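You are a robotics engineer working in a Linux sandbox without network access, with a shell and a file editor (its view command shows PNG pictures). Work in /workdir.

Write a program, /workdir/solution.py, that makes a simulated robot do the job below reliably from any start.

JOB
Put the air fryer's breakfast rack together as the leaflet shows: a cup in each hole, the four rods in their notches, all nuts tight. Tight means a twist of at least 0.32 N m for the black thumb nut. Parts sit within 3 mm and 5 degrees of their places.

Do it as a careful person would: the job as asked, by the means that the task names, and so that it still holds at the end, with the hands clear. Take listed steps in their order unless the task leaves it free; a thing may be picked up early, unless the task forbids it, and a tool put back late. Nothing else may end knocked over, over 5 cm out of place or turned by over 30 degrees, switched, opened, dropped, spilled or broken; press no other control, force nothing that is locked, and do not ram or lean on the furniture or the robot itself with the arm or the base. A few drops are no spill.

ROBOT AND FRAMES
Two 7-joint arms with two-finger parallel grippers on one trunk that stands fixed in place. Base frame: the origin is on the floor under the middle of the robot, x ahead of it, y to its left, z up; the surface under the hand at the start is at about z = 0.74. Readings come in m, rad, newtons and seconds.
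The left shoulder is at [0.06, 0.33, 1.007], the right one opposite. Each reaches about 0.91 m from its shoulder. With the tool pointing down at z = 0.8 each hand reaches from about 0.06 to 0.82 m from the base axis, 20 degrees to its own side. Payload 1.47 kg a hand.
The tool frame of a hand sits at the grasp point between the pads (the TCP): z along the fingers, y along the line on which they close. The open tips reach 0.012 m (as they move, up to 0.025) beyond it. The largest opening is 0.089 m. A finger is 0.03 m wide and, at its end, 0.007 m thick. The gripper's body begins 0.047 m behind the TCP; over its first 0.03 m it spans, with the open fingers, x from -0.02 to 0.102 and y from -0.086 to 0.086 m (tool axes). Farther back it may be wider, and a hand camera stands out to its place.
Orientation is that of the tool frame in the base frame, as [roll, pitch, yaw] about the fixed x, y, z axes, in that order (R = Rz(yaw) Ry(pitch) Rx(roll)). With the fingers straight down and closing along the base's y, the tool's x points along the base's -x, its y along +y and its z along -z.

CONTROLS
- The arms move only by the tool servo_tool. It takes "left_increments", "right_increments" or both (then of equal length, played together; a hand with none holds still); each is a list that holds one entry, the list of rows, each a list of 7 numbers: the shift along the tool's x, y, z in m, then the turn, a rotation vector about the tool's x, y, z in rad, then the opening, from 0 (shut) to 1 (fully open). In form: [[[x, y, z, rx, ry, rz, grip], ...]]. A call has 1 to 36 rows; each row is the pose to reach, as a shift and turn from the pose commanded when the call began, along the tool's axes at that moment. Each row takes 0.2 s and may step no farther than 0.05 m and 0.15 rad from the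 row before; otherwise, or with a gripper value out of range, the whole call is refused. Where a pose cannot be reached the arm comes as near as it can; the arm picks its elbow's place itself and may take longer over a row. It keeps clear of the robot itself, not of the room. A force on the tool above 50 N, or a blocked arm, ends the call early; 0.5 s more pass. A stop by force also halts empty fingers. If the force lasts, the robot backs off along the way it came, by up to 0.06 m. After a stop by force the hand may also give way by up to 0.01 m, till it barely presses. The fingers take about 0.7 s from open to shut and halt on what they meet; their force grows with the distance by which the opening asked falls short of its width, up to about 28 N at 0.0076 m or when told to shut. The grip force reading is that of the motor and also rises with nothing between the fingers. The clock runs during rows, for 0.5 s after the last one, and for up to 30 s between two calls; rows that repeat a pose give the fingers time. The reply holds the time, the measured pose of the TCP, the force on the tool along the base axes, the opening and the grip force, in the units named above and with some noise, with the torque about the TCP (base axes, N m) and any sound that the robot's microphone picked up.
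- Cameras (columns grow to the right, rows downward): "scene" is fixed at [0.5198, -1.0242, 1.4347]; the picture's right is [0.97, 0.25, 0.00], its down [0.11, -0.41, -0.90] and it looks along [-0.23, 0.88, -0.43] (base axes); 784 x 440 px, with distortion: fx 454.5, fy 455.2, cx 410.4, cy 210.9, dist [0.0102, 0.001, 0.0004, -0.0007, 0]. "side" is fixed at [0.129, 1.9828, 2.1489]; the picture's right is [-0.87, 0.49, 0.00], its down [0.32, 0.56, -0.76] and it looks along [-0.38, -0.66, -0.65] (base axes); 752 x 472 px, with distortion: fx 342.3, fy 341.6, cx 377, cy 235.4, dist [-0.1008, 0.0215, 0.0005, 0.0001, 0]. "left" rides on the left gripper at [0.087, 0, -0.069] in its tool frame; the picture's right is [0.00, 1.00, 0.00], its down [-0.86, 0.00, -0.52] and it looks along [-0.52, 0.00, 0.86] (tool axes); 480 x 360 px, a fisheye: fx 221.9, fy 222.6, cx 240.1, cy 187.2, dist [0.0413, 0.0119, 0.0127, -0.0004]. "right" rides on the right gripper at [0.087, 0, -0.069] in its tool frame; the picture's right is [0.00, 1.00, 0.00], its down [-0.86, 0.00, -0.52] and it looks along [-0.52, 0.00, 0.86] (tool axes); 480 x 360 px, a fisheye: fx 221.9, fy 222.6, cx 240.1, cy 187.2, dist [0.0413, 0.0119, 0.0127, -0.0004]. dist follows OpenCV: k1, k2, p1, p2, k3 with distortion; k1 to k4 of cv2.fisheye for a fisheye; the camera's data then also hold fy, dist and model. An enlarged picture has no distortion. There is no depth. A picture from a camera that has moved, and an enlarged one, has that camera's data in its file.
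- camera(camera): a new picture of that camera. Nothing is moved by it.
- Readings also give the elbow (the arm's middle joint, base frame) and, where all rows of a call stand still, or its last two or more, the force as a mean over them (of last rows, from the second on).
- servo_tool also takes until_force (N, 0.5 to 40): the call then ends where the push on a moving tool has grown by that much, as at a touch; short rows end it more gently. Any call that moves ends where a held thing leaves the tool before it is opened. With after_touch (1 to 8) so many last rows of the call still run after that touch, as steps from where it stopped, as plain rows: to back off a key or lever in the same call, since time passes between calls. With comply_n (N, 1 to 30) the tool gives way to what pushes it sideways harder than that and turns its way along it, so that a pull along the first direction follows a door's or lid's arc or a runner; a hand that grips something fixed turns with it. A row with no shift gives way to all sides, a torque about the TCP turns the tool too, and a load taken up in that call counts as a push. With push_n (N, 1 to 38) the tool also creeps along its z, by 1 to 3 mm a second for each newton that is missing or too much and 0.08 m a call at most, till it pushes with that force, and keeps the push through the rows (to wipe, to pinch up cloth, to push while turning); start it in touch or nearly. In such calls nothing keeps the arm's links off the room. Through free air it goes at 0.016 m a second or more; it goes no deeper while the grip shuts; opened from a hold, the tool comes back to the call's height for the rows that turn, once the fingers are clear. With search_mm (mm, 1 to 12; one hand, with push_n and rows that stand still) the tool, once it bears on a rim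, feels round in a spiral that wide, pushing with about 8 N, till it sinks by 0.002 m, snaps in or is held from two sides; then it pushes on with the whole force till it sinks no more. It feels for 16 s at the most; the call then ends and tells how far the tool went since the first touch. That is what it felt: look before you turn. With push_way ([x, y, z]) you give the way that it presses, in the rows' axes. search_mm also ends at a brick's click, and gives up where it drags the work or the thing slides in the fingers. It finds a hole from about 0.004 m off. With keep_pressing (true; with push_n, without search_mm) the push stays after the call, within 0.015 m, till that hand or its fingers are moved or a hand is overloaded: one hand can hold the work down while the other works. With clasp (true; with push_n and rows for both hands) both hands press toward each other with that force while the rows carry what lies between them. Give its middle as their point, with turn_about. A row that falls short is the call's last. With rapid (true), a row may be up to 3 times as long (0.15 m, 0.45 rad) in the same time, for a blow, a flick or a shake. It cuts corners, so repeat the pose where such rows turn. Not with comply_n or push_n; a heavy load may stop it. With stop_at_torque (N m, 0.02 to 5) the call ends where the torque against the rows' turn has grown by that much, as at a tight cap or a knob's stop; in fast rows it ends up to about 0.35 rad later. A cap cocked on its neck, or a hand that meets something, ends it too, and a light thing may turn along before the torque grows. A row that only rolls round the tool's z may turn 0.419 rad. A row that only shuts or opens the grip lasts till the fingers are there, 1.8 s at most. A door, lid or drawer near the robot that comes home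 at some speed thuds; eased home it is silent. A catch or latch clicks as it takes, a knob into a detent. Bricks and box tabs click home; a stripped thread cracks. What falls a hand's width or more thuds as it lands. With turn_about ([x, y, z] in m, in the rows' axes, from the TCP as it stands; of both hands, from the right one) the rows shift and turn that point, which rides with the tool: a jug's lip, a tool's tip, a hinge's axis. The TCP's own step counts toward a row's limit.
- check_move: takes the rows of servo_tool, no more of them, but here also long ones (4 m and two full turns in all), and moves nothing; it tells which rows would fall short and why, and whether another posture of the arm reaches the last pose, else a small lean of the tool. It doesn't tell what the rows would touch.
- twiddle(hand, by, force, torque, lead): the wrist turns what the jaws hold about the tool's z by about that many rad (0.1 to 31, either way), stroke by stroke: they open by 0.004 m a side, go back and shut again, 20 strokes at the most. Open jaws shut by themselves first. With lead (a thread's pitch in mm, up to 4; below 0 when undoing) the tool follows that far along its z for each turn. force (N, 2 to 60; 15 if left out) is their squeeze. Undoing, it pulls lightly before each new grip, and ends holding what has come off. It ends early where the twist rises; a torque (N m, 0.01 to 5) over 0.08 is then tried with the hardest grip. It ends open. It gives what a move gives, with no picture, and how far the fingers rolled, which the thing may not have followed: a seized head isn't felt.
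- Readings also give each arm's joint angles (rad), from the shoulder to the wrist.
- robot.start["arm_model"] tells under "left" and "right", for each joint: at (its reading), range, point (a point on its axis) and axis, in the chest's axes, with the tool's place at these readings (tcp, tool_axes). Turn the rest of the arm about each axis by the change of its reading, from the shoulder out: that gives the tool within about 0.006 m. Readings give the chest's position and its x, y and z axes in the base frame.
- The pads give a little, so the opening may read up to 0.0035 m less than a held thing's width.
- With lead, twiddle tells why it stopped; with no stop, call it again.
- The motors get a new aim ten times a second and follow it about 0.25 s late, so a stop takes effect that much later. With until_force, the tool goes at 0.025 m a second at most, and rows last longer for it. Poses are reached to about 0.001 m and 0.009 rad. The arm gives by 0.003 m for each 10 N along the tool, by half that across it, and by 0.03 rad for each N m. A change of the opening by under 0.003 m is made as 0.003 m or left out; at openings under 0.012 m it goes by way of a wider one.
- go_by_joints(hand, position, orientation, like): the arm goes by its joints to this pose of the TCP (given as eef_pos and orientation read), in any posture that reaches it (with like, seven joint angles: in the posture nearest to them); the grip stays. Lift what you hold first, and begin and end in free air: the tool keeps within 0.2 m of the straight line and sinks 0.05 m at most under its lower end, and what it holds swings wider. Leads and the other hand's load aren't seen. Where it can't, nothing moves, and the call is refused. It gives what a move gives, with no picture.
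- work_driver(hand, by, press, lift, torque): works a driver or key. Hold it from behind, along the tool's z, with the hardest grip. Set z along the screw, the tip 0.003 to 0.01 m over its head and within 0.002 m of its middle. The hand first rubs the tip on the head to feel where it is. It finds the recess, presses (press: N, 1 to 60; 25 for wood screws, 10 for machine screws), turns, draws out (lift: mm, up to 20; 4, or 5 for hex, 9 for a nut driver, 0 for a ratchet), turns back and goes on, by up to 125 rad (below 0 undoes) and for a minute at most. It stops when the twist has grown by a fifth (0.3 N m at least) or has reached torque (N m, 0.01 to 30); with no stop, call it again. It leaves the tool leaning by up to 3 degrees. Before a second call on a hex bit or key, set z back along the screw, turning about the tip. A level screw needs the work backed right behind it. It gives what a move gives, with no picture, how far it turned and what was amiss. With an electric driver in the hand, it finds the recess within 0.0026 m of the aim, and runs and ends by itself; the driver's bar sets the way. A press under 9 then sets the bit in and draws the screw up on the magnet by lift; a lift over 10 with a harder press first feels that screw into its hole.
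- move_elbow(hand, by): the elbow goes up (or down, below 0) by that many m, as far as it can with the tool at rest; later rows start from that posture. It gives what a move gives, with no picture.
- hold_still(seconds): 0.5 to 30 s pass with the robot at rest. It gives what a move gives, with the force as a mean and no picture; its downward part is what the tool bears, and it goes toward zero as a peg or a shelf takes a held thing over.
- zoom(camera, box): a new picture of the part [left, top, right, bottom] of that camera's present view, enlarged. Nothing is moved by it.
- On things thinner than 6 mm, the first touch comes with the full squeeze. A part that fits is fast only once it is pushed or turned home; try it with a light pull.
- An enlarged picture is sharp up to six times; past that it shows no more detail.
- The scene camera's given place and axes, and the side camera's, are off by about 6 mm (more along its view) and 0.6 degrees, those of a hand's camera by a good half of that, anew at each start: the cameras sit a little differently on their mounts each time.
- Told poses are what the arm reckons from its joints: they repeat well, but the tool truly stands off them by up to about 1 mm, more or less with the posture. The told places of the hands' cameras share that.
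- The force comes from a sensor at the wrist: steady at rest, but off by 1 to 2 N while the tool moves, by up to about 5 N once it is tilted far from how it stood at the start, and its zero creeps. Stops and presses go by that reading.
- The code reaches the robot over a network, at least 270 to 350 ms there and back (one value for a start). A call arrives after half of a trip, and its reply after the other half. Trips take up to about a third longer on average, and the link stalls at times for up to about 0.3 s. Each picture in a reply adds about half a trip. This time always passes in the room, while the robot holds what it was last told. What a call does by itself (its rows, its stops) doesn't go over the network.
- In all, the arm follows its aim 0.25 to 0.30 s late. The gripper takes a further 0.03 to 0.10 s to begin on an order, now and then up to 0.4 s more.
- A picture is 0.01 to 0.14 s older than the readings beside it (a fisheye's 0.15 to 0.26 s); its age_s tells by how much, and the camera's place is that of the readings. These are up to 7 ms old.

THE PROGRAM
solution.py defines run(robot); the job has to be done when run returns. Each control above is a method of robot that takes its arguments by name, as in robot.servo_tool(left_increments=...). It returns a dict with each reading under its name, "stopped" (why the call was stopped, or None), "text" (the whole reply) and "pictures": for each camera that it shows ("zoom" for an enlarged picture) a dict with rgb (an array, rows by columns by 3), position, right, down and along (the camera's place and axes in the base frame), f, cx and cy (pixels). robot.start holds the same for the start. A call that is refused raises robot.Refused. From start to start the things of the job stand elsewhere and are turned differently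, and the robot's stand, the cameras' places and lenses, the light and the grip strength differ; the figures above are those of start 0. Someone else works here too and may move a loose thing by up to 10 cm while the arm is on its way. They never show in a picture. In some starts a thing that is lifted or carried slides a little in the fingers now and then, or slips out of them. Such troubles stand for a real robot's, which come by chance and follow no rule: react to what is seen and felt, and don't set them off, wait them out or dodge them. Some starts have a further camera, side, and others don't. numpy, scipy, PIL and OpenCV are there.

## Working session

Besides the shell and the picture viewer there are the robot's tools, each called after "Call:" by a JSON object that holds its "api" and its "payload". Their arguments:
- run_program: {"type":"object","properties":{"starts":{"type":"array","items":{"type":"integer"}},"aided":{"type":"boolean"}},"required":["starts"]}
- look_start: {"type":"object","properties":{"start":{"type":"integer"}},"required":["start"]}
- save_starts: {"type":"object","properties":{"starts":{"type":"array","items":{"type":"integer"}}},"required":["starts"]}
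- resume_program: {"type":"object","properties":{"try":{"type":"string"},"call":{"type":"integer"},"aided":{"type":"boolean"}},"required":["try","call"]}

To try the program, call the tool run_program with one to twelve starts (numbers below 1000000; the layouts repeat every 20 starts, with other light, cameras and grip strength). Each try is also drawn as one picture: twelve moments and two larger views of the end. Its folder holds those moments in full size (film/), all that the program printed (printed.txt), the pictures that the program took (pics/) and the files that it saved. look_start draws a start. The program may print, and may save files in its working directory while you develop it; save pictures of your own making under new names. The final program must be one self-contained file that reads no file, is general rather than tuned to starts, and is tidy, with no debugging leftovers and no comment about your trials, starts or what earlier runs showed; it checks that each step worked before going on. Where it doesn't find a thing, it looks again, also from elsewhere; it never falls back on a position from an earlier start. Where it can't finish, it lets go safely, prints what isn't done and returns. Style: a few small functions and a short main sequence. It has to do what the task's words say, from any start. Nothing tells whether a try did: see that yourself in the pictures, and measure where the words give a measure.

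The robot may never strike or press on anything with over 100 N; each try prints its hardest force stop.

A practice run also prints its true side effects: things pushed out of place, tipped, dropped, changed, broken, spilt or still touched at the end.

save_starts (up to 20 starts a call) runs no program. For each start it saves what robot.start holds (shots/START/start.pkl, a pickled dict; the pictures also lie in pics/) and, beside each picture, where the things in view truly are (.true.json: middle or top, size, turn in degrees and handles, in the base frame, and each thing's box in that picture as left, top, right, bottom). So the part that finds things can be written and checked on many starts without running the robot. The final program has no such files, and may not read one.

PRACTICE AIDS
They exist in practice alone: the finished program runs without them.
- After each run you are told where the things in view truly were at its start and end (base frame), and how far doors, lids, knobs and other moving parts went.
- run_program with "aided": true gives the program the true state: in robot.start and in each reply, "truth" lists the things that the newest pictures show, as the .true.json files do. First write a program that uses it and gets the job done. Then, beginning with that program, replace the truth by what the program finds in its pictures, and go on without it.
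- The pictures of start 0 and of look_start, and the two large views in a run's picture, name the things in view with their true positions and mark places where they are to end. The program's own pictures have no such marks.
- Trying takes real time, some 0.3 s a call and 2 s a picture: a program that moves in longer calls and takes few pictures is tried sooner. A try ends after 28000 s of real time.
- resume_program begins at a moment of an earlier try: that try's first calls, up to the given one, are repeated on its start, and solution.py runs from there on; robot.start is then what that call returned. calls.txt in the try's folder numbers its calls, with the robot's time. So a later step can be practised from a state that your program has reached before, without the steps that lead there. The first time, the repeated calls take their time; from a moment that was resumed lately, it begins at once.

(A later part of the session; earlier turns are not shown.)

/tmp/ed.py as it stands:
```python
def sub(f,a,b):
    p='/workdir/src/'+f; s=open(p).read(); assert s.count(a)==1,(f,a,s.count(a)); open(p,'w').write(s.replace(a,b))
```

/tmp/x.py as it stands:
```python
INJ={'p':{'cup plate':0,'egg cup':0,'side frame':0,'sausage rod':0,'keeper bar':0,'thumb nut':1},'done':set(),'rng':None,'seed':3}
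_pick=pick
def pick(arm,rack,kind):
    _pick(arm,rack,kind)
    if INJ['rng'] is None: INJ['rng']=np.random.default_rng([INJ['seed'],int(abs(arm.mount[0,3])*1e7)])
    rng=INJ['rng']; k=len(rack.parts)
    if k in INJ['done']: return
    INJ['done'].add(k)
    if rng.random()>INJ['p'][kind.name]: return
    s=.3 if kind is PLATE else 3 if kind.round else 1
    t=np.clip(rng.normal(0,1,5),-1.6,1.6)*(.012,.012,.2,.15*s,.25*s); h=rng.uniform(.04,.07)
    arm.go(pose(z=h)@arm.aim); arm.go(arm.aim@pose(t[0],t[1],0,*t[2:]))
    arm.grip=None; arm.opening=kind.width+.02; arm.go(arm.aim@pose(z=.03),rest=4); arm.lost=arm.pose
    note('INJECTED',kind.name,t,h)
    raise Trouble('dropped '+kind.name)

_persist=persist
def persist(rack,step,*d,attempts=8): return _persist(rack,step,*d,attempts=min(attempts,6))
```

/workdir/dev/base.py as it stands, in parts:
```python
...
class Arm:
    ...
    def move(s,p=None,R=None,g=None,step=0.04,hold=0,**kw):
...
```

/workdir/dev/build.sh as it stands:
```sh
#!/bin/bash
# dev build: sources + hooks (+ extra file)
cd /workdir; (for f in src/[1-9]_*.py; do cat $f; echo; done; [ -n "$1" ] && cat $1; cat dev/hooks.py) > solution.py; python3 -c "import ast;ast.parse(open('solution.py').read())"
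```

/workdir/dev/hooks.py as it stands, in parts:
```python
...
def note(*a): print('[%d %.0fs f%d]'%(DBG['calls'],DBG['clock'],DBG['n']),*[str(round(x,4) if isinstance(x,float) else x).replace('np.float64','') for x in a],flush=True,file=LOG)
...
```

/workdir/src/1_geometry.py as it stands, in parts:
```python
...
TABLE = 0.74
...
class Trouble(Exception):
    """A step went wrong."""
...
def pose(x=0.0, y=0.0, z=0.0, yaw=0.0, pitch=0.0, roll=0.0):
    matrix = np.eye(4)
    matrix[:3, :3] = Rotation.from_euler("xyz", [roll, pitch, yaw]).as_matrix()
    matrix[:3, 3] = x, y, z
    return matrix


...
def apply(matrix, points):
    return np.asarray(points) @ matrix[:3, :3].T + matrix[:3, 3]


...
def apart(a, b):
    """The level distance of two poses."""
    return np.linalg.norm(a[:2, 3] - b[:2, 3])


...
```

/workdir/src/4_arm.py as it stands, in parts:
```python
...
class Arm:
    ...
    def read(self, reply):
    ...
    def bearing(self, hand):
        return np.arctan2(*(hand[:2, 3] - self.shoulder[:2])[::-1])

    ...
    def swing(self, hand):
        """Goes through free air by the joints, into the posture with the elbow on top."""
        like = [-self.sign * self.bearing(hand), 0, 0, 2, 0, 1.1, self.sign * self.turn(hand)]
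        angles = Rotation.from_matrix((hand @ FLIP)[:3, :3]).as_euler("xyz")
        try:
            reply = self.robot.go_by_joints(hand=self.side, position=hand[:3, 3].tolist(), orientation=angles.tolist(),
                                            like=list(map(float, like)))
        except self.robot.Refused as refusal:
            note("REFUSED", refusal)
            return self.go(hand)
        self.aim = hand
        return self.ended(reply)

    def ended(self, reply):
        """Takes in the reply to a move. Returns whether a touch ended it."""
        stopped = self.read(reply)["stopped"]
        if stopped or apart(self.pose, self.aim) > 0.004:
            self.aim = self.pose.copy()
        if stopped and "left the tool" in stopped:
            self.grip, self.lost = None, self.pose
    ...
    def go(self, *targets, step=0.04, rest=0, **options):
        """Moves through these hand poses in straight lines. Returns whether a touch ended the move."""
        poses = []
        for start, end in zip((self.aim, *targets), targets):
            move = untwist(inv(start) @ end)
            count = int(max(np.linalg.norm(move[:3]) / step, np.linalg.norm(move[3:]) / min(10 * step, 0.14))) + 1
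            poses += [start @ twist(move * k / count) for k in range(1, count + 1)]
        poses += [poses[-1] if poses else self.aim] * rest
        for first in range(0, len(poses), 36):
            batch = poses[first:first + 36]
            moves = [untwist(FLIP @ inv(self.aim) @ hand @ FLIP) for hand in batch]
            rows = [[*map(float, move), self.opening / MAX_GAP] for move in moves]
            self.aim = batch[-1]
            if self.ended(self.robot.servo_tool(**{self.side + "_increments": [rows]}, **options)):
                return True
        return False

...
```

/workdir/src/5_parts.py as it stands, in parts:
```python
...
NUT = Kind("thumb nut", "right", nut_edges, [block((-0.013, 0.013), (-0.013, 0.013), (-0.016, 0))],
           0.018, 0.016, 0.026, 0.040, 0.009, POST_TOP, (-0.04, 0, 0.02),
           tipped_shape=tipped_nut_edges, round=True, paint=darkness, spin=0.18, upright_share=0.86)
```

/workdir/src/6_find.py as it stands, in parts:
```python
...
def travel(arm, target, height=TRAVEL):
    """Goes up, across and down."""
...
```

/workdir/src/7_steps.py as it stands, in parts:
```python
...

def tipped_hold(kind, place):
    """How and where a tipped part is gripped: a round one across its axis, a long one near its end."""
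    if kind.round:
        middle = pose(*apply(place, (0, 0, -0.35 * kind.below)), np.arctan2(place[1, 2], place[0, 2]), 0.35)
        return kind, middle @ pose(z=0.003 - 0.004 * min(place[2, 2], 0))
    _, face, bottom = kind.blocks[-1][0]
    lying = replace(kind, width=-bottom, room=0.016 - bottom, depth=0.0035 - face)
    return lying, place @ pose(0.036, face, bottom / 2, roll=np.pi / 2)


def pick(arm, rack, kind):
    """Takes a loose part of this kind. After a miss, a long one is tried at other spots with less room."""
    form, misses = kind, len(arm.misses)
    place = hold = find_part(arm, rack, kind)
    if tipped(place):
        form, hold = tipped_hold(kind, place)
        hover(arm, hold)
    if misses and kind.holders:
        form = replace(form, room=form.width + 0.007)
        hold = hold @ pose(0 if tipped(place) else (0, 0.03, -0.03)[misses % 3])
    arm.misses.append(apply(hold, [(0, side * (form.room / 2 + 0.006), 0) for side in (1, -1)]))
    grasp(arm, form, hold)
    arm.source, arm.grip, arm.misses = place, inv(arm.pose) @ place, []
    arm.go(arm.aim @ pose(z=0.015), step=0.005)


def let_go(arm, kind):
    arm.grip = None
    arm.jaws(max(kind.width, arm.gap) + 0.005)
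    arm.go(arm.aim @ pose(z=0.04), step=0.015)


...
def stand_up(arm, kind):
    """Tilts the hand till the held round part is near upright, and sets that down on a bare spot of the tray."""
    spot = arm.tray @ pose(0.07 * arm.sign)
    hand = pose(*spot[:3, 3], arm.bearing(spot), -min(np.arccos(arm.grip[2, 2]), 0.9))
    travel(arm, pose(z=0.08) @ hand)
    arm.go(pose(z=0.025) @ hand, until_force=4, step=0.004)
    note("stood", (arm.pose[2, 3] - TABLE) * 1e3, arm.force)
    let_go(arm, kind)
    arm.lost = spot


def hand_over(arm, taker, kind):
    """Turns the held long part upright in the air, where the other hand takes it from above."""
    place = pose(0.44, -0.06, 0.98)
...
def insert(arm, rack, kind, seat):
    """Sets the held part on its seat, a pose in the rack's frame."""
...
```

```bash
cd /workdir && grep -h "stood" runs/03[89]*/log.txt runs/04*/log.txt | cut -c1-80 | head -30; cat > /tmp/e1.py <<'EOF'
import sys; sys.path.insert(0,'/tmp')
from ed import sub
sub('7_steps.py','''    spot = arm.tray @ pose(0.07 * arm.sign)
    hand = pose(*spot[:3, 3], arm.bearing(spot), -min(np.arccos(arm.grip[2, 2]), 0.9))
    travel(arm, pose(z=0.08) @ hand)
    arm.go(pose(z=0.025) @ hand, until_force=4, step=0.004)
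    note("stood", (arm.pose[2, 3] - TABLE) * 1e3, arm.force)
    let_go(arm, kind)
''','''    spot = arm.tray @ pose(0.07 * arm.sign)
    level = pose(*spot[:3, 3], arm.bearing(spot) + (kind is NUT) * np.pi / 2)
    tilted = level @ pose(pitch=-min(np.arccos(arm.grip[2, 2]), 0.9))
    travel(arm, pose(z=0.14) @ level)
    arm.go(pose(z=0.08) @ tilted, step=0.012, rest=1)
    if np.linalg.norm(arm.pose - pose(z=0.08) @ tilted) > 0.05:
        raise Trouble("the hand can't tilt there")
    arm.go(pose(z=0.025) @ tilted, until_force=4, step=0.004)
    note("stood", (arm.pose[2, 3] - TABLE) * 1e3, arm.force)
    let_go(arm, kind)
''')
sub('7_steps.py','''def tipped_hold(kind, place):
    """How and where a tipped part is gripped: a round one across its axis, a long one near its end."""
    if kind.round:
        middle = pose(*apply(place, (0, 0, -0.35 * kind.below)), np.arctan2(place[1, 2], place[0, 2]), 0.35)
''','''def tipped_hold(kind, place, lean):
    """How and where a tipped part is gripped: a round one across its axis, a long one near its end."""
    if kind.round:
        middle = pose(*apply(place, (0, 0, -0.35 * kind.below)), np.arctan2(place[1, 2], place[0, 2]), lean)
''')
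sub('7_steps.py','''        form, hold = tipped_hold(kind, place)
''','''        form, hold = tipped_hold(kind, place, 0.35 if place[2, 2] < 0.4 and misses % 2 == 0 else 0)
''')
sub('4_arm.py','''            self.aim = batch[-1]
            if self.ended(self.robot.servo_tool(**{self.side + "_increments": [rows]}, **options)):
                return True
''','''            if self.ended(self.robot.servo_tool(**{self.side + "_increments": [rows]}, **options), batch[-1]):
                return True
''')
sub('4_arm.py','''        self.aim = hand
        return self.ended(reply)

    def ended(self, reply):
        """Takes in the reply to a move. Returns whether a touch ended it."""
        stopped = self.read(reply)["stopped"]
        if stopped or apart(self.pose, self.aim) > 0.004:
            self.aim = self.pose.copy()
''','''        return self.ended(reply, hand)

    def ended(self, reply, aim):
        """Takes in the reply to a move toward this aim. Returns whether a touch ended it."""
        stopped = self.read(reply)["stopped"]
        self.aim = self.pose.copy() if stopped or apart(self.pose, aim) > 0.004 else aim
''')
EOF
python3 /tmp/e1.py; grep -n "ended" src/*.py; cat dev/res.sh; grep -n "=== step 15" runs/043_start*/log.txt
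```

```text
[81 540s f65] stood 39.2 [-0.2  0.4  0.4]
[30 479s f53] stood 37.6 [0.1 0.  0.1]
[92 590s f112] stood 38.6 [ 0.  -0.3  0.7]
[546 847s f202] stood 33.3 [-1.   0.6  2.4]
[626 1028s f221] stood 33.6 [-0.2 -0.2  1.4]
[604 962s f222] stood 31.5 [-0.2  0.5  1.4]
[682 1100s f302] stood 31.4 [-0.5  0.3  1.4]
[607 929s f228] stood 176.3 [-0.8  0.6 -0.5]
[637 991s f287] stood 33.2 [-1.4 -0.4  1.2]
[724 1144s f367] stood 33.0 [-1.4  0.6  0.4]
src/4_arm.py:53:        return self.ended(reply, hand)
src/4_arm.py:55:    def ended(self, reply, aim):
src/4_arm.py:56:        """Takes in the reply to a move toward this aim. Returns whether a touch ended it."""
src/4_arm.py:66:        """Moves through these hand poses in straight lines. Returns whether a touch ended the move."""
src/4_arm.py:77:            if self.ended(self.robot.servo_tool(**{self.side + "_increments": [rows]}, **options), batch[-1]):
src/7_steps.py:206:    """Brings a part onto its seat, going on from where an earlier attempt ended."""
#!/bin/bash
# res.sh RUNDIR STEP [extra]: build for a resume; prints the call number
cd /workdir; (echo "def run(robot):"; echo "    rack=restore(robot,'$1','$2')"; echo "    for arm in rack.arms: back_off(arm)"; echo "    assemble(rack)"; [ -n "$3" ] && cat $3) > /tmp/res.py; dev/build.sh /tmp/res.py
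python3 -c "
import pickle,glob
f=glob.glob('/workdir/runs/$1/ck$2.pkl')[0]; print(f.split('/')[3],pickle.load(open(f,'rb'))['calls'])"
runs/043_start21/log.txt:191:[501 760s f134] === step 15 real 501
runs/043_start26/log.txt:234:[581 944s f153] === step 15 real 658
runs/043_start32/log.txt:201:[518 757s f139] === step 15 real 507
runs/043_start46/log.txt:192:[514 804s f133] === step 15 real 516
runs/043_start55/log.txt:200:[517 777s f139] === step 15 real 520
```

```bash
cd /workdir && sed -e "s/'thumb nut':1}/'thumb nut':.8}/" -e "s/min(attempts,6)/attempts/" -i /tmp/x.py && dev/build.sh /tmp/x.py
```

```text
(no output)
```

Call:
{"api": "run_program", "payload": {"starts": [32,55,21,26,46,29]}}

```text
start 32: the program ran to its end; ended at 3078 s after 1699 calls; force stops 0; side effects: none; picture: runs/044_start32/film.png
truly, at the start (base frame, m): rack base middle [0.404, 0.012, 0.79], turned 150.0 degrees; cup plate middle [0.494, 0.318, 0.766], turned -89.0 degrees; egg cup middle [0.384, 0.39, 0.759], turned -89.0 degrees; egg cup middle [0.369, 0.316, 0.759], turned -89.0 degrees; egg cup middle [0.37, 0.24, 0.759], turned -89.0 degrees; egg cup middle [0.293, 0.391, 0.759], turned -89.0 degrees; egg cup middle [0.295, 0.315, 0.759], turned -89.0 degrees; egg cup middle [0.296, 0.239, 0.759], turned -89.0 degrees; side frame middle [0.563, -0.21, 0.775], turned -90.0 degrees; keeper bar middle [0.481, -0.21, 0.756], turned -90.0 degrees; side frame middle [0.523, -0.21, 0.775], turned -90.0 degrees; keeper bar middle [0.443, -0.21, 0.756], turned -90.0 degrees; sausage rod middle [0.402, -0.255, 0.758], turned 0.0 degrees; sausage rod middle [0.364, -0.255, 0.758], turned 0.0 degrees; sausage rod middle [0.326, -0.255, 0.758],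 turned 0.0 degrees; sausage rod middle [0.288, -0.255, 0.758], turned 0.0 degrees
truly, at the end (base frame, m): rack base middle [0.359, -0.012, 0.79], turned 180.0 degrees; cup plate middle [0.358, -0.013, 0.769], turned 0.0 degrees; egg cup middle [0.411, 0.019, 0.759], turned 35.0 degrees; egg cup middle [0.357, -0.046, 0.759], turned -177.0 degrees; egg cup middle [0.358, 0.018, 0.759], turned 152.0 degrees; egg cup middle [0.411, -0.045, 0.759], turned 31.0 degrees; egg cup middle [0.305, 0.019, 0.759], turned -47.0 degrees; egg cup middle [0.305, -0.045, 0.759], turned -22.0 degrees; side frame middle [0.267, -0.012, 0.792], turned -90.0 degrees; keeper bar middle [0.267, -0.011, 0.827], turned -91.0 degrees; side frame middle [0.451, -0.013, 0.792], turned -90.0 degrees; keeper bar middle [0.451, -0.012, 0.827], turned -90.0 degrees; sausage rod middle [0.358, -0.053, 0.814], turned -90.0 degrees; sausage rod middle [0.358, -0.026, 0.814], turned -90.0 degrees; sausage rod middle [0.359, 0.0, 0.814], turned -90.0 degrees; sausage rod middle [0.358, 0.028, 0.814], turned -90.0 degrees
step 1 call 98 Attempt 1: stopped in row 4 (left hand): the held thing left the tool; the commanded pose is now the measured one
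step 3 call 169 Attempt 1: stopped in row 4 (left hand): the held thing left the tool; the commanded pose is now the measured one
step 4 call 213 Attempt 1: stopped in row 4 (left hand): the held thing left the tool; the commanded pose is now the measured one
step 5 call 259 Attempt 1: stopped (left hand): the held thing left the tool; the commanded pose is now the measured one
step 6 call 302 Attempt 1: stopped in row 4 (left hand): the held thing left the tool; the commanded pose is now the measured one
step 6 call 315 Attempt 2: stopped in row 4 (left hand): the held thing left the tool; the commanded pose is now the measured one
step 15 call 596 Attempt 1: dropped thumb nut
step 16 call 674 Attempt 1: dropped thumb nut
step 17 call 785 Attempt 1: dropped thumb nut
step 17 call 853 Attempt 2: the thumb nut isn't on its seat
step 18 call 1069 Attempt 1: no loose thumb nut is to be seen
step 18 call 1167 Attempt 2: the fingers missed the thumb nut
step 18 call 1237 Attempt 3: no loose thumb nut is to be seen
step 18 call 1355 Attempt 4: no loose thumb nut is to be seen
step 18 call 1413 Attempt 5: no loose thumb nut is to be seen
step 18 call 1507 Attempt 6: no loose thumb nut is to be seen
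step 18 call 1613 Attempt 7: no loose thumb nut is to be seen
step 18 call 1695 Attempt 8: no loose thumb nut is to be seen
Not done: thumb nut, tightening the nuts
real 2445

start 55: the program ran to its end; ended at 3916 s after 2071 calls; force stops 0; side effects: none; picture: runs/044_start55/film.png
truly, at the start (base frame, m): rack base middle [0.476, 0.041, 0.79], turned 72.0 degrees; cup plate middle [0.55, 0.315, 0.766], turned -90.0 degrees; egg cup middle [0.425, 0.391, 0.759], turned -90.0 degrees; egg cup middle [0.425, 0.315, 0.759], turned -90.0 degrees; egg cup middle [0.425, 0.239, 0.759], turned -90.0 degrees; egg cup middle [0.351, 0.391, 0.759], turned -90.0 degrees; egg cup middle [0.351, 0.315, 0.759], turned -90.0 degrees; egg cup middle [0.351, 0.239, 0.759], turned -90.0 degrees; side frame middle [0.613, -0.21, 0.775], turned -90.0 degrees; keeper bar middle [0.531, -0.21, 0.756], turned -90.0 degrees; side frame middle [0.573, -0.21, 0.775], turned -90.0 degrees; keeper bar middle [0.493, -0.21, 0.756], turned -90.0 degrees; sausage rod middle [0.453, -0.255, 0.758], turned 0.0 degrees; sausage rod middle [0.415, -0.255, 0.758], turned 0.0 degrees; sausage rod middle [0.377, -0.255, 0.758], turned 0.0 degrees; sausage rod middle [0.339, -0.255, 0.758], turned 0.0 degrees
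truly, at the end (base frame, m): rack base middle [0.417, -0.01, 0.79], turned 0.0 degrees; cup plate middle [0.416, -0.011, 0.769], turned 180.0 degrees; egg cup middle [0.417, 0.02, 0.759], turned 170.0 degrees; egg cup middle [0.364, 0.021, 0.759], turned -88.0 degrees; egg cup middle [0.416, -0.043, 0.759], turned -165.0 degrees; egg cup middle [0.363, -0.043, 0.759], turned -104.0 degrees; egg cup middle [0.47, 0.021, 0.759], turned 93.0 degrees; egg cup middle [0.47, -0.044, 0.759], turned 107.0 degrees; side frame middle [0.509, -0.01, 0.792], turned -90.0 degrees; keeper bar middle [0.509, -0.009, 0.827], turned -90.0 degrees; side frame middle [0.325, -0.009, 0.792], turned -90.0 degrees; keeper bar middle [0.324, -0.009, 0.827], turned -90.0 degrees; sausage rod middle [0.417, 0.031, 0.814], turned -90.0 degrees; sausage rod middle [0.417, 0.005, 0.814], turned -90.0 degrees; sausage rod middle [0.416, -0.023, 0.814], turned -90.0 degrees; sausage rod middle [0.417, -0.05, 0.814], turned -90.0 degrees
step 15 call 518 Attempt 1: dropped thumb nut
step 16 call 564 Attempt 1: dropped thumb nut
step 17 call 610 Attempt 1: dropped thumb nut
step 18 call 703 Attempt 1: the thumb nut isn't on its seat
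step 18 call 879 Attempt 2: no loose thumb nut is to be seen
step 18 call 1069 Attempt 3: no loose thumb nut is to be seen
step 18 call 1259 Attempt 4: no loose thumb nut is to be seen
step 18 call 1437 Attempt 5: no loose thumb nut is to be seen
step 18 call 1651 Attempt 6: no loose thumb nut is to be seen
step 18 call 1853 Attempt 7: no loose thumb nut is to be seen
step 18 call 2067 Attempt 8: no loose thumb nut is to be seen
Not done: thumb nut, tightening the nuts
real 3313

start 21: the program ran to its end; ended at 1424 s after 865 calls; force stops 0; side effects: none; picture: runs/044_start21/film.png
truly, at the start (base frame, m): rack base middle [0.551, 0.073, 0.79], turned 106.0 degrees; cup plate middle [0.615, 0.369, 0.766], turned -90.0 degrees; egg cup middle [0.49, 0.445, 0.759], turned -90.0 degrees; egg cup middle [0.49, 0.369, 0.759], turned -90.0 degrees; egg cup middle [0.49, 0.293, 0.759], turned -90.0 degrees; egg cup middle [0.416, 0.445, 0.759], turned -90.0 degrees; egg cup middle [0.416, 0.369, 0.759], turned -90.0 degrees; egg cup middle [0.416, 0.293, 0.759], turned -90.0 degrees; side frame middle [0.663, -0.16, 0.775], turned -90.0 degrees; keeper bar middle [0.581, -0.16, 0.756], turned -90.0 degrees; side frame middle [0.623, -0.16, 0.775], turned -90.0 degrees; keeper bar middle [0.543, -0.16, 0.756], turned -90.0 degrees; sausage rod middle [0.503, -0.205, 0.758], turned 0.0 degrees; sausage rod middle [0.465, -0.205, 0.758], turned 0.0 degrees; sausage rod middle [0.427, -0.205, 0.758], turned 0.0 degrees; sausage rod middle [0.389, -0.205, 0.758], turned 0.0 degrees
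truly, at the end (base frame, m): rack base middle [0.467, 0.041, 0.79], turned -180.0 degrees; cup plate middle [0.467, 0.04, 0.769], turned -180.0 degrees; egg cup middle [0.467, 0.072, 0.759], turned 163.0 degrees; egg cup middle [0.519, 0.074, 0.759], turned 85.0 degrees; egg cup middle [0.414, 0.073, 0.759], turned -84.0 degrees; egg cup middle [0.466, 0.009, 0.759], turned 162.0 degrees; egg cup middle [0.52, 0.01, 0.759], turned 83.0 degrees; egg cup middle [0.415, 0.009, 0.759], turned -85.0 degrees; side frame middle [0.375, 0.04, 0.792], turned -90.0 degrees; keeper bar middle [0.375, 0.041, 0.827], turned -90.0 degrees; side frame middle [0.559, 0.041, 0.792], turned -90.0 degrees; keeper bar middle [0.559, 0.042, 0.827], turned -90.0 degrees; sausage rod middle [0.467, 0.001, 0.814], turned -90.0 degrees; sausage rod middle [0.466, 0.027, 0.814], turned -90.0 degrees; sausage rod middle [0.466, 0.054, 0.814], turned -90.0 degrees; sausage rod middle [0.467, 0.081, 0.814], turned -90.0 degrees
step 2 call 129 Attempt 1: stopped in row 2 (left hand): the held thing left the tool; the commanded pose is now the measured one
step 16 call 559 Attempt 1: dropped thumb nut
step 17 call 635 Attempt 1: dropped thumb nut
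step 17 call 657 Attempt 2: the fingers met something on the way to the thumb nut
step 18 call 707 Attempt 1: the fingers met something on the way to the thumb nut
step 18 call 729 Attempt 2: the fingers met something on the way to the thumb nut
step 18 call 751 Attempt 3: the fingers met something on the way to the thumb nut
step 18 call 773 Attempt 4: the fingers met something on the way to the thumb nut
step 18 call 795 Attempt 5: the fingers met something on the way to the thumb nut
step 18 call 817 Attempt 6: the fingers met something on the way to the thumb nut
step 18 call 839 Attempt 7: the fingers met something on the way to the thumb nut
step 18 call 861 Attempt 8: the fingers met something on the way to the thumb nut
Not done: thumb nut, tightening the nuts
real 1007

start 26: the program ran to its end; ended at 2182 s after 1103 calls; force stops 0; side effects: none; picture: runs/044_start26/film.png
truly, at the start (base frame, m): rack base middle [0.546, 0.166, 0.79], turned -101.0 degrees; cup plate middle [0.55, 0.465, 0.766], turned -90.0 degrees; egg cup middle [0.425, 0.541, 0.759], turned -90.0 degrees; egg cup middle [0.425, 0.465, 0.759], turned -90.0 degrees; egg cup middle [0.425, 0.389, 0.759], turned -90.0 degrees; egg cup middle [0.351, 0.541, 0.759], turned -90.0 degrees; egg cup middle [0.351, 0.465, 0.759], turned -90.0 degrees; egg cup middle [0.351, 0.389, 0.759], turned -90.0 degrees; side frame middle [0.613, -0.06, 0.775], turned -90.0 degrees; keeper bar middle [0.531, -0.06, 0.756], turned -90.0 degrees; side frame middle [0.573, -0.06, 0.775], turned -90.0 degrees; keeper bar middle [0.493, -0.06, 0.756], turned -90.0 degrees; sausage rod middle [0.452, -0.105, 0.758], turned 0.0 degrees; sausage rod middle [0.414, -0.105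, 0.758], turned 0.0 degrees; sausage rod middle [0.376, -0.105, 0.758], turned 0.0 degrees; sausage rod middle [0.338, -0.105, 0.758], turned 0.0 degrees
truly, at the end (base frame, m): rack base middle [0.413, 0.141, 0.79], turned 179.0 degrees; cup plate middle [0.412, 0.141, 0.769], turned -1.0 degrees; egg cup middle [0.412, 0.108, 0.759], turned 150.0 degrees; egg cup middle [0.413, 0.173, 0.759], turned 160.0 degrees; egg cup middle [0.358, 0.109, 0.759], turned -101.0 degrees; egg cup middle [0.36, 0.174, 0.759], turned -127.0 degrees; egg cup middle [0.465, 0.106, 0.759], turned 71.0 degrees; egg cup middle [0.466, 0.173, 0.759], turned 77.0 degrees; side frame middle [0.505, 0.141, 0.792], turned -91.0 degrees; keeper bar middle [0.504, 0.141, 0.827], turned -91.0 degrees; side frame middle [0.321, 0.143, 0.792], turned -91.0 degrees; keeper bar middle [0.321, 0.143, 0.827], turned -91.0 degrees; sausage rod middle [0.414, 0.183, 0.814], turned -91.0 degrees; sausage rod middle [0.413, 0.156, 0.814], turned -91.0 degrees; sausage rod middle [0.412, 0.129, 0.814], turned -91.0 degrees; sausage rod middle [0.412, 0.102, 0.814], turned -90.0 degrees
step 14 call 483 Attempt 1: stopped in row 3 (right hand): the held thing left the tool; the commanded pose is now the measured one
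step 15 call 535 Attempt 1: dropped thumb nut
step 16 call 637 Attempt 1: the fingers missed the thumb nut
step 16 call 654 Attempt 2: dropped thumb nut
step 17 call 731 Attempt 1: dropped thumb nut
step 18 call 848 Attempt 1: dropped thumb nut
real 1807

start 46: the program ran to its end; ended at 2590 s after 1253 calls; force stops 0; side effects: none; picture: runs/044_start46/film.png
truly, at the start (base frame, m): rack base middle [0.546, 0.166, 0.79], turned -101.0 degrees; cup plate middle [0.55, 0.465, 0.766], turned -90.0 degrees; egg cup middle [0.425, 0.541, 0.759], turned -90.0 degrees; egg cup middle [0.425, 0.465, 0.759], turned -90.0 degrees; egg cup middle [0.425, 0.389, 0.759], turned -90.0 degrees; egg cup middle [0.351, 0.541, 0.759], turned -90.0 degrees; egg cup middle [0.351, 0.465, 0.759], turned -90.0 degrees; egg cup middle [0.351, 0.389, 0.759], turned -90.0 degrees; side frame middle [0.613, -0.06, 0.775], turned -90.0 degrees; keeper bar middle [0.531, -0.06, 0.756], turned -90.0 degrees; side frame middle [0.573, -0.06, 0.775], turned -90.0 degrees; keeper bar middle [0.493, -0.06, 0.756], turned -90.0 degrees; sausage rod middle [0.452, -0.105, 0.758], turned 0.0 degrees; sausage rod middle [0.414, -0.105, 0.758], turned 0.0 degrees; sausage rod middle [0.376, -0.105, 0.758], turned 0.0 degrees; sausage rod middle [0.338, -0.105, 0.758], turned 0.0 degrees
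truly, at the end (base frame, m): rack base middle [0.411, 0.141, 0.79], turned -180.0 degrees; cup plate middle [0.41, 0.14, 0.769], turned 0.0 degrees; egg cup middle [0.41, 0.107, 0.759], turned 151.0 degrees; egg cup middle [0.411, 0.172, 0.759], turned 161.0 degrees; egg cup middle [0.464, 0.107, 0.759], turned 80.0 degrees; egg cup middle [0.358, 0.108, 0.759], turned -126.0 degrees; egg cup middle [0.357, 0.172, 0.759], turned -114.0 degrees; egg cup middle [0.465, 0.171, 0.759], turned 77.0 degrees; side frame middle [0.503, 0.141, 0.792], turned -90.0 degrees; keeper bar middle [0.502, 0.14, 0.827], turned -91.0 degrees; side frame middle [0.319, 0.141, 0.792], turned -90.0 degrees; keeper bar middle [0.32, 0.141, 0.827], turned -90.0 degrees; sausage rod middle [0.412, 0.182, 0.814], turned -90.0 degrees; sausage rod middle [0.411, 0.155, 0.814], turned -90.0 degrees; sausage rod middle [0.411, 0.128, 0.814], turned -90.0 degrees; sausage rod middle [0.411, 0.101, 0.814], turned -90.0 degrees
step 15 call 522 Attempt 1: dropped thumb nut
step 17 call 598 Attempt 1: dropped thumb nut
step 18 call 655 Attempt 1: dropped thumb nut
step 18 call 679 Attempt 2: the fingers met something on the way to the thumb nut
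step 18 call 738 Attempt 3: the fingers missed the thumb nut
step 18 call 790 Attempt 4: the fingers missed the thumb nut
step 18 call 841 Attempt 5: the fingers met something on the way to the thumb nut
step 18 call 941 Attempt 6: the fingers missed the thumb nut
real 2272

start 29: the program ran to its end; ended at 1837 s after 916 calls; force stops 0; side effects: none; picture: runs/044_start29/film.png
truly, at the start (base frame, m): rack base middle [0.468, 0.081, 0.79], turned 73.0 degrees; cup plate middle [0.5, 0.365, 0.766], turned -90.0 degrees; egg cup middle [0.375, 0.441, 0.759], turned -90.0 degrees; egg cup middle [0.375, 0.365, 0.759], turned -90.0 degrees; egg cup middle [0.375, 0.289, 0.759], turned -90.0 degrees; egg cup middle [0.301, 0.441, 0.759], turned -90.0 degrees; egg cup middle [0.301, 0.365, 0.759], turned -90.0 degrees; egg cup middle [0.301, 0.289, 0.759], turned -90.0 degrees; side frame middle [0.563, -0.16, 0.775], turned -90.0 degrees; keeper bar middle [0.481, -0.16, 0.756], turned -90.0 degrees; side frame middle [0.523, -0.16, 0.775], turned -90.0 degrees; keeper bar middle [0.443, -0.16, 0.756], turned -90.0 degrees; sausage rod middle [0.403, -0.205, 0.758], turned 0.0 degrees; sausage rod middle [0.365, -0.205, 0.758], turned 0.0 degrees; sausage rod middle [0.327, -0.205, 0.758], turned 0.0 degrees; sausage rod middle [0.289, -0.205, 0.758], turned 0.0 degrees
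truly, at the end (base frame, m): rack base middle [0.362, 0.04, 0.79], turned -2.0 degrees; cup plate middle [0.361, 0.039, 0.769], turned -2.0 degrees; egg cup middle [0.359, 0.008, 0.759], turned 159.0 degrees; egg cup middle [0.362, 0.07, 0.759], turned 171.0 degrees; egg cup middle [0.415, 0.07, 0.759], turned 101.0 degrees; egg cup middle [0.306, 0.009, 0.759], turned -116.0 degrees; egg cup middle [0.308, 0.073, 0.759], turned -105.0 degrees; egg cup middle [0.414, 0.005, 0.759], turned 99.0 degrees; side frame middle [0.453, 0.036, 0.792], turned -92.0 degrees; keeper bar middle [0.454, 0.037, 0.827], turned -92.0 degrees; side frame middle [0.27, 0.043, 0.792], turned -92.0 degrees; keeper bar middle [0.27, 0.044, 0.827], turned -92.0 degrees; sausage rod middle [0.363, 0.081, 0.814], turned -92.0 degrees; sausage rod middle [0.362, 0.054, 0.814], turned -92.0 degrees; sausage rod middle [0.361, 0.027, 0.814], turned -92.0 degrees; sausage rod middle [0.361, 0.0, 0.814], turned -92.0 degrees
step 0 call 70 Attempt 1: the cup plate didn't go home
step 18 call 627 Attempt 1: dropped thumb nut
real 1642
```

```bash
cd /workdir; grep -n -B4 -A3 "STOP" runs/044_start32/log.txt | cut -c1-170 | grep -v -e candidates -e TROUBLE -e '=== step t' | head -60; echo; for s in 32 55; do echo == $s; grep -v -e jaws -e '=== step t' runs/044_start$s/log.txt | grep -B14 -A6 -m1 "isn't on its seat" | cut -c1-200; done
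```

```text
24-[86 143s f49] jaws 0.017 0.0165 0.0
25-[87 144s f49] === step 1 real 87
27-[94 155s f56] egg cup seen at [370.56 239.75 773.68] -16.2 0.98
28:[98 163s f56] STOP servo_tool stopped in row 4 (left hand): the held thing left the tool; the commanded pose is now the measured one
--
56-[157 249s f78] === step 3 real 150
58-[164 260s f83] egg cup seen at [384.54 389.5  773.77] 10.4 0.97
59-[168 268s f83] jaws 0.034 0.0363 10.9
60:[169 270s f83] STOP servo_tool stopped in row 4 (left hand): the held thing left the tool; the commanded pose is now the measured one
63-[170 271s f83] jaws 0.0431 0.0432 0.1
--
75-[202 320s f92] egg cup seated [ 1.09  1.07  0.1   0.33  1.   -0.  ] 0.97
76-[202 320s f92] === step 4 real 195
78-[209 330s f96] egg cup seen at [294.03 389.63 773.96] 14.5 0.95
79:[213 338s f96] STOP servo_tool stopped in row 4 (left hand): the held thing left the tool; the commanded pose is now the measured one
82-[214 339s f96] jaws 0.044 0.0444 0.0
--
97-[252 396s f107] egg cup seen at [295.42 313.53 773.92] -3.9 0.97
98-[256 404s f107] jaws 0.034 0.0348 8.2
99-[256 404s f107] gripped 0.0348 8.2 [-0.2 -0.2  0.5] [ 0.26  0.23 -0.2  -3.59 -0.    2.58]
100:[259 409s f107] STOP go_by_joints stopped (left hand): the held thing left the tool; the commanded pose is now the measured one
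101-[259 409s f107] TEXT go_by_joints ['heard: thud', 'stopped (left hand): the held thing left the tool; the commanded pose is now the measured one']
--
115-[291 452s f114] egg cup seated [ 0.14 -0.76 -0.28 -0.57 -0.38  0.  ] 0.96
116-[291 452s f114] === step 6 real 285
118-[298 463s f116] egg cup seen at [296.93 237.7  773.67] -21.5 0.97
119:[302 471s f116] STOP servo_tool stopped in row 4 (left hand): the held thing left the tool; the commanded pose is now the measured one
122-[303 472s f116] jaws 0.0437 0.0432 0.0
124-[311 484s f118] egg cup seen at [297.19 237.59 773.91] 24.7 0.95
125:[315 492s f118] STOP servo_tool stopped in row 4 (left hand): the held thing left the tool; the commanded pose is now the measured one
128-[316 493s f118] jaws 0.044 0.0441 0.0
--
288-[756 1165s f373] rack [  1.1   -1.5    0.01  -0.     0.   -14.69] 0.88
289-[760 1173s f373] over [ 0.15 -0.76  0.43 -0.52 -3.05  4.06] [ 0.1 -0.2 -0.2]
290-[761 1175s f373] down 5 3.9289 [-0.2 -0.3  0.6] [0.   0.03 0.01]
291-[762 1176s f373] down 10 3.8289 [-0.5 -0.7  1.9] [-0.02  0.06  0.01]
292:[763 1193s f373] STOP servo_tool stopped in row 3 (right hand): it sank and bears again, or is held from two sides; the commanded pose is now the measured one
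293-[763 1193s f373] TEXT servo_tool ['the right tool went since the first touch: [-0.0075, -0.0024, -0.0045]']
294-[763 1193s f373] felt -0.5711 [-6.95  4.41 -4.31  1.33  5.   15.  ] [0.8 0.2 0.1] [0.01 0.05 0.02]
295-[764 1194s f373] jaws 0.031 0.0312 0.1
--
320-[836 1313s f453] rack [-0.95 -2.72  0.45 -0.   -0.   -1.  ] 0.63
321-[840 1321s f453] over [-0.16  0.67  0.29  0.16  3.4   4.24] [ 0.1 -0.3 -0.3]
322-[841 1322s f453] down 5 4.2895 [ 0.2 -0.3  0. ] [0.02 0.03 0.01]
323-[842 1324s f453] down 10 4.2895 [-0.1 -0.8  0.5] [0.04 0.02 0.01]
324:[843 1330s f453] STOP servo_tool stopped in row 3 (right hand): it sank and bears again, or is held from two sides; the commanded pose is now the measured one
325-[843 1330s f453] TEXT servo_tool ['the right tool went since the first touch: [0.0024, -0.0009, -0.0059]']
326-[843 1330s f453] felt -1.7105 [ 1.62 -2.09 -6.04 -0.   -2.   -0.  ] [ 0.7 -0.5  0.9] [0.01 0.01 0.01]
327-[844 1331s f453] jaws 0.031 0.0312 0.1

== 32
[815 1285s f442] stood 33.7 [-0.1 -0.9  0.8]
[821 1293s f449] thumb nut candidates [([0.481, -0.315], 0, '', 0.75), ([0.355, -0.259], 0, '', 0.7), ([0.253, -0.455], 0, '', 0.31), ([0.183, -0.432], 0, '', 0.17), ([0.285, -0.402], 0, '', 0.0), ([0
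[824 1297s f450] thumb nut seen at [ 354.96 -260.19  760.02] 7.1 1.0
[829 1306s f450] gripped 0.024 26.9 [ 0.4 -0.3  0. ] [ 0.07 -0.08  0.18 -3.59 -2.    0.1 ]
[834 1313s f451] grip [  -0.33    0.75   -1.41    0.39   22.48 -113.23] 0.95 0.024
[836 1313s f453] rack [-0.95 -2.72  0.45 -0.   -0.   -1.  ] 0.63
[840 1321s f453] over [-0.16  0.67  0.29  0.16  3.4   4.24] [ 0.1 -0.3 -0.3]
[841 1322s f453] down 5 4.2895 [ 0.2 -0.3  0. ] [0.02 0.03 0.01]
[842 1324s f453] down 10 4.2895 [-0.1 -0.8  0.5] [0.04 0.02 0.01]
[843 1330s f453] STOP servo_tool stopped in row 3 (right hand): it sank and bears again, or is held from two sides; the commanded pose is now the measured one
[843 1330s f453] TEXT servo_tool ['the right tool went since the first touch: [0.0024, -0.0009, -0.0059]']
[843 1330s f453] felt -1.7105 [ 1.62 -2.09 -6.04 -0.   -2.   -0.  ] [ 0.7 -0.5  0.9] [0.01 0.01 0.01]
[850 1338s f455] thumb nut seated [  1.5    6.48   1.32   2.03   1.49 463.72] 0.31
[853 1341s f457] thumb nut seated [ -2.08   5.84   0.52  -0.88   0.11 289.01] 0.39
[853 1341s f457] TROUBLE the thumb nut isn't on its seat
[856 1346s f465] thumb nut candidates [([0.482, -0.317], 0, '', 0.75), ([0.401, -0.198], 0, '', 0.18), ([0.293, -0.198], 0, '', 0.17), ([0.57, -0.145], 0, '', 0.17), ([0.21, -0.449], 0, '', 0.15), ([0
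[859 1351s f466] thumb nut seen at [ 481.47 -316.04  760.5 ] -9.9 1.0
[864 1360s f466] gripped 0.0261 22.2 [ 0.  -0.3 -0.1] [ 0.51  0.19  0.   -1.59  2.    0.94]
[869 1367s f467] grip [ -0.51   0.25  -1.04  -2.44  10.54 148.54] 0.92 0.0261
[871 1367s f469] rack [-6.08  1.23 -1.22 -0.   -0.    2.55] 0.85
[873 1373s f469] over [ 0.13 -0.36 -0.04 -1.63  1.32 -0.5 ] [-0.2  0.  -0.3]
== 55
[661 996s f249] rack [-0.37 -0.26  0.09 -0.    0.    1.72] 0.92
[664 1002s f249] over [ 0.    0.06 -0.06 -2.55  2.83 -1.16] [-0.7  0.4 -0.3]
[665 1004s f249] down 5 -0.3624 [-0.6  0.5  0.1] [-0.09 -0.06  0.02]
[672 1012s f250] thumb nut seated [  0.33  -0.02   0.29  -0.28   0.34 155.42] 1.0
[672 1012s f250] === step 18 real 701
[675 1017s f258] thumb nut candidates [([0.513, -0.508], 0, '', 0.75), ([0.454, -0.195], 0, '', 0.27), ([0.264, -0.281], 0, '', 0.17), ([0.345, -0.195], 0, '', 0.16), ([0.254, -0.197], 0, '', 0.16), (
[678 1022s f259] thumb nut seen at [ 513.93 -507.99  751.4 ] -12.6 0.87
[683 1031s f259] gripped 0.0244 27.6 [-0.8  0.4 -0.3] [ 0.17  0.02  0.4  -1.59 -0.    0.62]
[688 1038s f261] grip [  -0.65   -0.11   -0.5    -0.17   -5.4  -174.22] 0.61 0.0244
[690 1038s f262] rack [-0.01  0.16  0.05 -0.   -0.   -0.48] 0.85
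[692 1044s f262] over [ 0.27 -0.16  0.4   0.94 -0.36  1.68] [-0.9  0.3 -0.4]
[693 1045s f262] down 5 -3.1969 [-0.8  0.3 -0.3] [-0.06 -0.14  0.01]
[700 1053s f264] thumb nut seated [  4.31  -0.7   -0.17   0.22   0.   -89.69] 0.43
[703 1056s f266] thumb nut seated [   0.99   -0.3    -7.72   -0.49   -7.5  -128.72] 0.71
[703 1056s f266] TROUBLE the thumb nut isn't on its seat
[706 1061s f274] thumb nut candidates [([0.454, -0.202], 0, '', 0.2), ([0.267, -0.282], 0, '', 0.17), ([0.243, -0.183], 0, '', 0.16), ([0.346, -0.195], 0, '', 0.14), ([0.622, -0.14], 0, '', 0.12), ([0
[709 1066s f275] thumb nut seen at [ 456.46 -200.88  757.41] 9.8 0.19
[717 1076s f325] thumb nut examined [ 453.72 -195.57  743.88] [176.   51.1  77.4] 0.39
[721 1092s f326] thumb nut seen at [ 266.19 -283.49  760.59] 11.6 0.2
[729 1101s f376] thumb nut examined [ 261.26 -272.94  758.56] [ 8.  84.9 98. ] 0.43
[733 1117s f377] thumb nut seen at [ 241.76 -183.46  756.73] 41.8 0.19
```

```bash
cd /workdir && for r in 030_start32 044_start32; do echo == $r; grep calibrated runs/$r/log.txt | cut -c1-200; awk '/=== step 15/{f=1} /=== step 19/{f=0} f' runs/$r/log.txt | grep -e ' grip ' -e ' down ' -e felt -e 'seated' -e ' rack ' -e gripped | cut -c1-130 | head -48; done; echo; for f in runs/030_start*/log.txt runs/044*/log.txt; do echo -n "$f: "; awk '/=== step 15/{f=1} /=== step 19/{f=0} f' $f | grep ' down 5' | awk '{printf "%.1f ", $6}'; echo; done
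```

```text
== 030_start32
[17 28s f15] calibrated right [-0.2  -2.47  5.16 -0.02 -0.13 -2.7 ] rms 0.1688 [0.81 0.74 0.86 0.87] [402.73  13.  ] -30.3143
[37 64s f33] calibrated left [ 3.08 -0.71  9.64  2.66  6.29  1.65] rms 0.0706 [0.88 0.77 0.8  0.79] [404.54  11.84] -30.3971
[578 850s f168] gripped 0.0261 22.5 [ 0.2 -0.3 -0.1] [ 0.56 -0.02 -0.19 -1.59 -0.    1.52]
[583 857s f169] grip [ -0.37   0.49   0.07  -8.41  12.33 169.85] 0.97 0.0261
[585 857s f170] rack [-0.02  0.32  0.08  0.   -0.   -1.2 ] 0.93
[588 863s f170] down 5 0.3693 [ 0.1 -0.1  0.2] [0.01 0.05 0.01]
[595 871s f171] thumb nut seated [  0.09  -0.22   0.45   0.04   0.13 169.07] 1.0
[606 889s f180] gripped 0.024 27.3 [ 0.  -0.2 -0.2] [ 0.09  0.04 -0.44 -0.4   4.   -2.67]
[611 896s f181] grip [  -0.82    0.6    -0.45   -5.22   21.97 -124.1 ] 0.99 0.024
[613 896s f182] rack [ 0.1  -0.19 -0.04  0.   -0.    2.53] 0.91
[616 902s f182] down 5 3.6367 [-0.6 -0.4  0.6] [0.01 0.04 0.01]
[617 904s f182] down 10 -0.9633 [ 1.3 -0.1  0.3] [-0.01  0.16 -0.01]
[624 912s f183] thumb nut seated [   0.24   -0.36    0.17   -0.29   -0.14 -126.6 ] 1.0
[635 930s f192] gripped 0.0261 22.9 [ 0.1 -0.2 -0.2] [ 0.32  0.12 -0.18 -0.41 -2.    0.23]
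[640 936s f193] grip [ -0.55   0.12  -0.24   5.65  11.92 144.58] 0.94 0.0261
[642 936s f194] rack [ 0.16 -0.02 -0.25 -0.   -0.   -2.54] 0.83
[645 943s f194] down 5 0.2566 [ 0.1 -0.5  0.1] [0.02 0.04 0.02]
[652 951s f195] thumb nut seated [  0.67  -0.33   0.57  -0.12   0.34 144.76] 0.96
[663 969s f204] gripped 0.0261 27.5 [ 0.1 -0.1 -0.3] [-0.54  0.07 -0.01 -0.6   2.    2.92]
[668 976s f205] grip [  0.18   0.4   -0.81   5.61   3.67 150.15] 0.9 0.0261
[670 976s f206] rack [ 0.18  0.02  0.08  0.   -0.    2.29] 0.93
[675 985s f206] down 5 -0.106 [0.4 0.4 0.1] [-0.06  0.03  0.01]
[682 993s f207] thumb nut seated [  0.31   0.1    0.36  -0.07   0.27 143.51] 0.99
== 044_start32
[17 28s f15] calibrated right [-0.36 -2.48  5.23 -0.1   0.42 -2.57] rms 0.1316 [0.81 0.76 0.85 0.87] [402.71  12.96] -30.3032
[37 66s f33] calibrated left [ 2.93 -0.67  9.65  2.81  6.67  1.85] rms 0.1058 [0.88 0.81 0.79 0.8 ] [404.49  11.82] -30.4007
[592 880s f165] gripped 0.0261 27.5 [-0.1 -0.2 -0.1] [ 0.06 -0.03 -0.01 -1.59  2.   -1.76]
[620 933s f224] gripped 0.024 27.4 [-0.3  0.9  4.2] [ 0.06 -1.01  1.81 -3.32  1.    4.71]
[640 968s f232] gripped 0.024 27.6 [ 0.2 -0.1 -0.4] [0.03 0.24 0.15 3.59 2.   0.78]
[645 975s f233] grip [ -0.46  -0.06  -0.51   1.26   7.71 139.08] 0.97 0.024
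[647 975s f234] rack [ 0.18  0.25 -0.15  0.   -0.   -0.36] 0.94
[652 984s f234] down 5 -0.1167 [-0.1  0.1  0.2] [-0.1   0.03  0.  ]
[659 992s f235] thumb nut seated [  0.26   0.1    0.61  -0.06   0.3  133.81] 0.99
[670 1011s f244] gripped 0.0261 23.7 [ 0.1 -0.1 -0.3] [0.05 0.31 0.15 0.41 2.   0.84]
[698 1063s f303] gripped 0.0252 27.2 [-0.4  0.6  4.3] [ 0.31  0.26  2.54 -2.1  -3.    1.39]
[729 1125s f362] gripped 0.024 27.4 [ 0.4 -0.1 -0.1] [-0.07  0.63  0.4  -0.25  2.    2.29]
[749 1159s f371] gripped 0.0243 27.3 [ 0.2 -0.1 -0.1] [ 0.3   0.41 -0.32  1.59 -0.   -2.18]
[754 1165s f372] grip [ -0.74   0.33  -0.56  -1.57  10.9  -75.43] 0.99 0.0243
[756 1165s f373] rack [  1.1   -1.5    0.01  -0.     0.   -14.69] 0.88
[761 1175s f373] down 5 3.9289 [-0.2 -0.3  0.6] [0.   0.03 0.01]
[762 1176s f373] down 10 3.8289 [-0.5 -0.7  1.9] [-0.02  0.06  0.01]
[763 1193s f373] felt -0.5711 [-6.95  4.41 -4.31  1.33  5.   15.  ] [0.8 0.2 0.1] [0.01 0.05 0.02]
[770 1201s f374] thumb nut seated [ -5.55   3.93   0.24  -0.34  -0.09 -62.2 ] 0.99
[781 1220s f383] gripped 0.024 27.2 [ 0.1 -0.2 -0.2] [-0.12  0.01  0.32  3.59  2.   -1.08]
[809 1272s f442] gripped 0.024 27.1 [1.1 0.7 2.4] [ 0.32 -0.21  2.83 -3.04 -4.   -1.52]
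[829 1306s f450] gripped 0.024 26.9 [ 0.4 -0.3  0. ] [ 0.07 -0.08  0.18 -3.59 -2.    0.1 ]
[834 1313s f451] grip [  -0.33    0.75   -1.41    0.39   22.48 -113.23] 0.95 0.024
[836 1313s f453] rack [-0.95 -2.72  0.45 -0.   -0.   -1.  ] 0.63
[841 1322s f453] down 5 4.2895 [ 0.2 -0.3  0. ] [0.02 0.03 0.01]
[842 1324s f453] down 10 4.2895 [-0.1 -0.8  0.5] [0.04 0.02 0.01]
[843 1330s f453] felt -1.7105 [ 1.62 -2.09 -6.04 -0.   -2.   -0.  ] [ 0.7 -0.5  0.9] [0.01 0.01 0.01]
[850 1338s f455] thumb nut seated [  1.5    6.48   1.32   2.03   1.49 463.72] 0.31
[853 1341s f457] thumb nut seated [ -2.08   5.84   0.52  -0.88   0.11 289.01] 0.39
[864 1360s f466] gripped 0.0261 22.2 [ 0.  -0.3 -0.1] [ 0.51  0.19  0.   -1.59  2.    0.94]
[869 1367s f467] grip [ -0.51   0.25  -1.04  -2.44  10.54 148.54] 0.92 0.0261
[871 1367s f469] rack [-6.08  1.23 -1.22 -0.   -0.    2.55] 0.85
[874 1375s f469] down 5 -0.5425 [-0.2 -0.4  0.6] [0.03 0.05 0.03]
[881 1383s f470] thumb nut seated [  0.46  -0.4    0.56  -0.08   0.12 139.89] 0.97
[1167 1989s f1631] gripped 0.0171 0.1 [-0.2 -0.3 -0.7] [-0.29 -0.08  1.6  -2.65 -4.    2.92]

runs/030_start32/log.txt: 0.4 3.6 0.3 -0.1 
runs/030_start33/log.txt: -0.3 0.1 -0.5 0.4 
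runs/030_start34/log.txt: 0.2 0.4 -0.1 -0.5 
runs/030_start35/log.txt: 3.8 -0.1 -0.0 -0.2 
runs/030_start36/log.txt: 0.1 -0.2 -0.2 0.1 
runs/030_start37/log.txt: -0.2 0.0 -0.1 0.0 
runs/030_start38/log.txt: -0.2 0.2 -0.0 0.1 
runs/030_start39/log.txt: 4.6 4.0 0.1 3.8 
runs/030_start40/log.txt: 0.0 3.0 0.3 0.3 
runs/030_start41/log.txt: -0.2 0.3 0.1 1.6 
runs/030_start42/log.txt: 0.0 -0.3 -0.2 -0.2 
runs/030_start43/log.txt: 0.1 -0.5 0.0 0.2 
runs/044_start21/log.txt: -0.1 -0.6 -0.2 
runs/044_start26/log.txt: 0.2 -0.1 -0.5 -0.3 
runs/044_start29/log.txt: -0.3 -0.5 -0.0 -0.2 
runs/044_start32/log.txt: -0.1 3.9 4.3 -0.5 
runs/044_start46/log.txt: 0.2 4.1 3.3 3.7 
runs/044_start55/log.txt: 3.4 -0.0 -0.4 -3.2 
```

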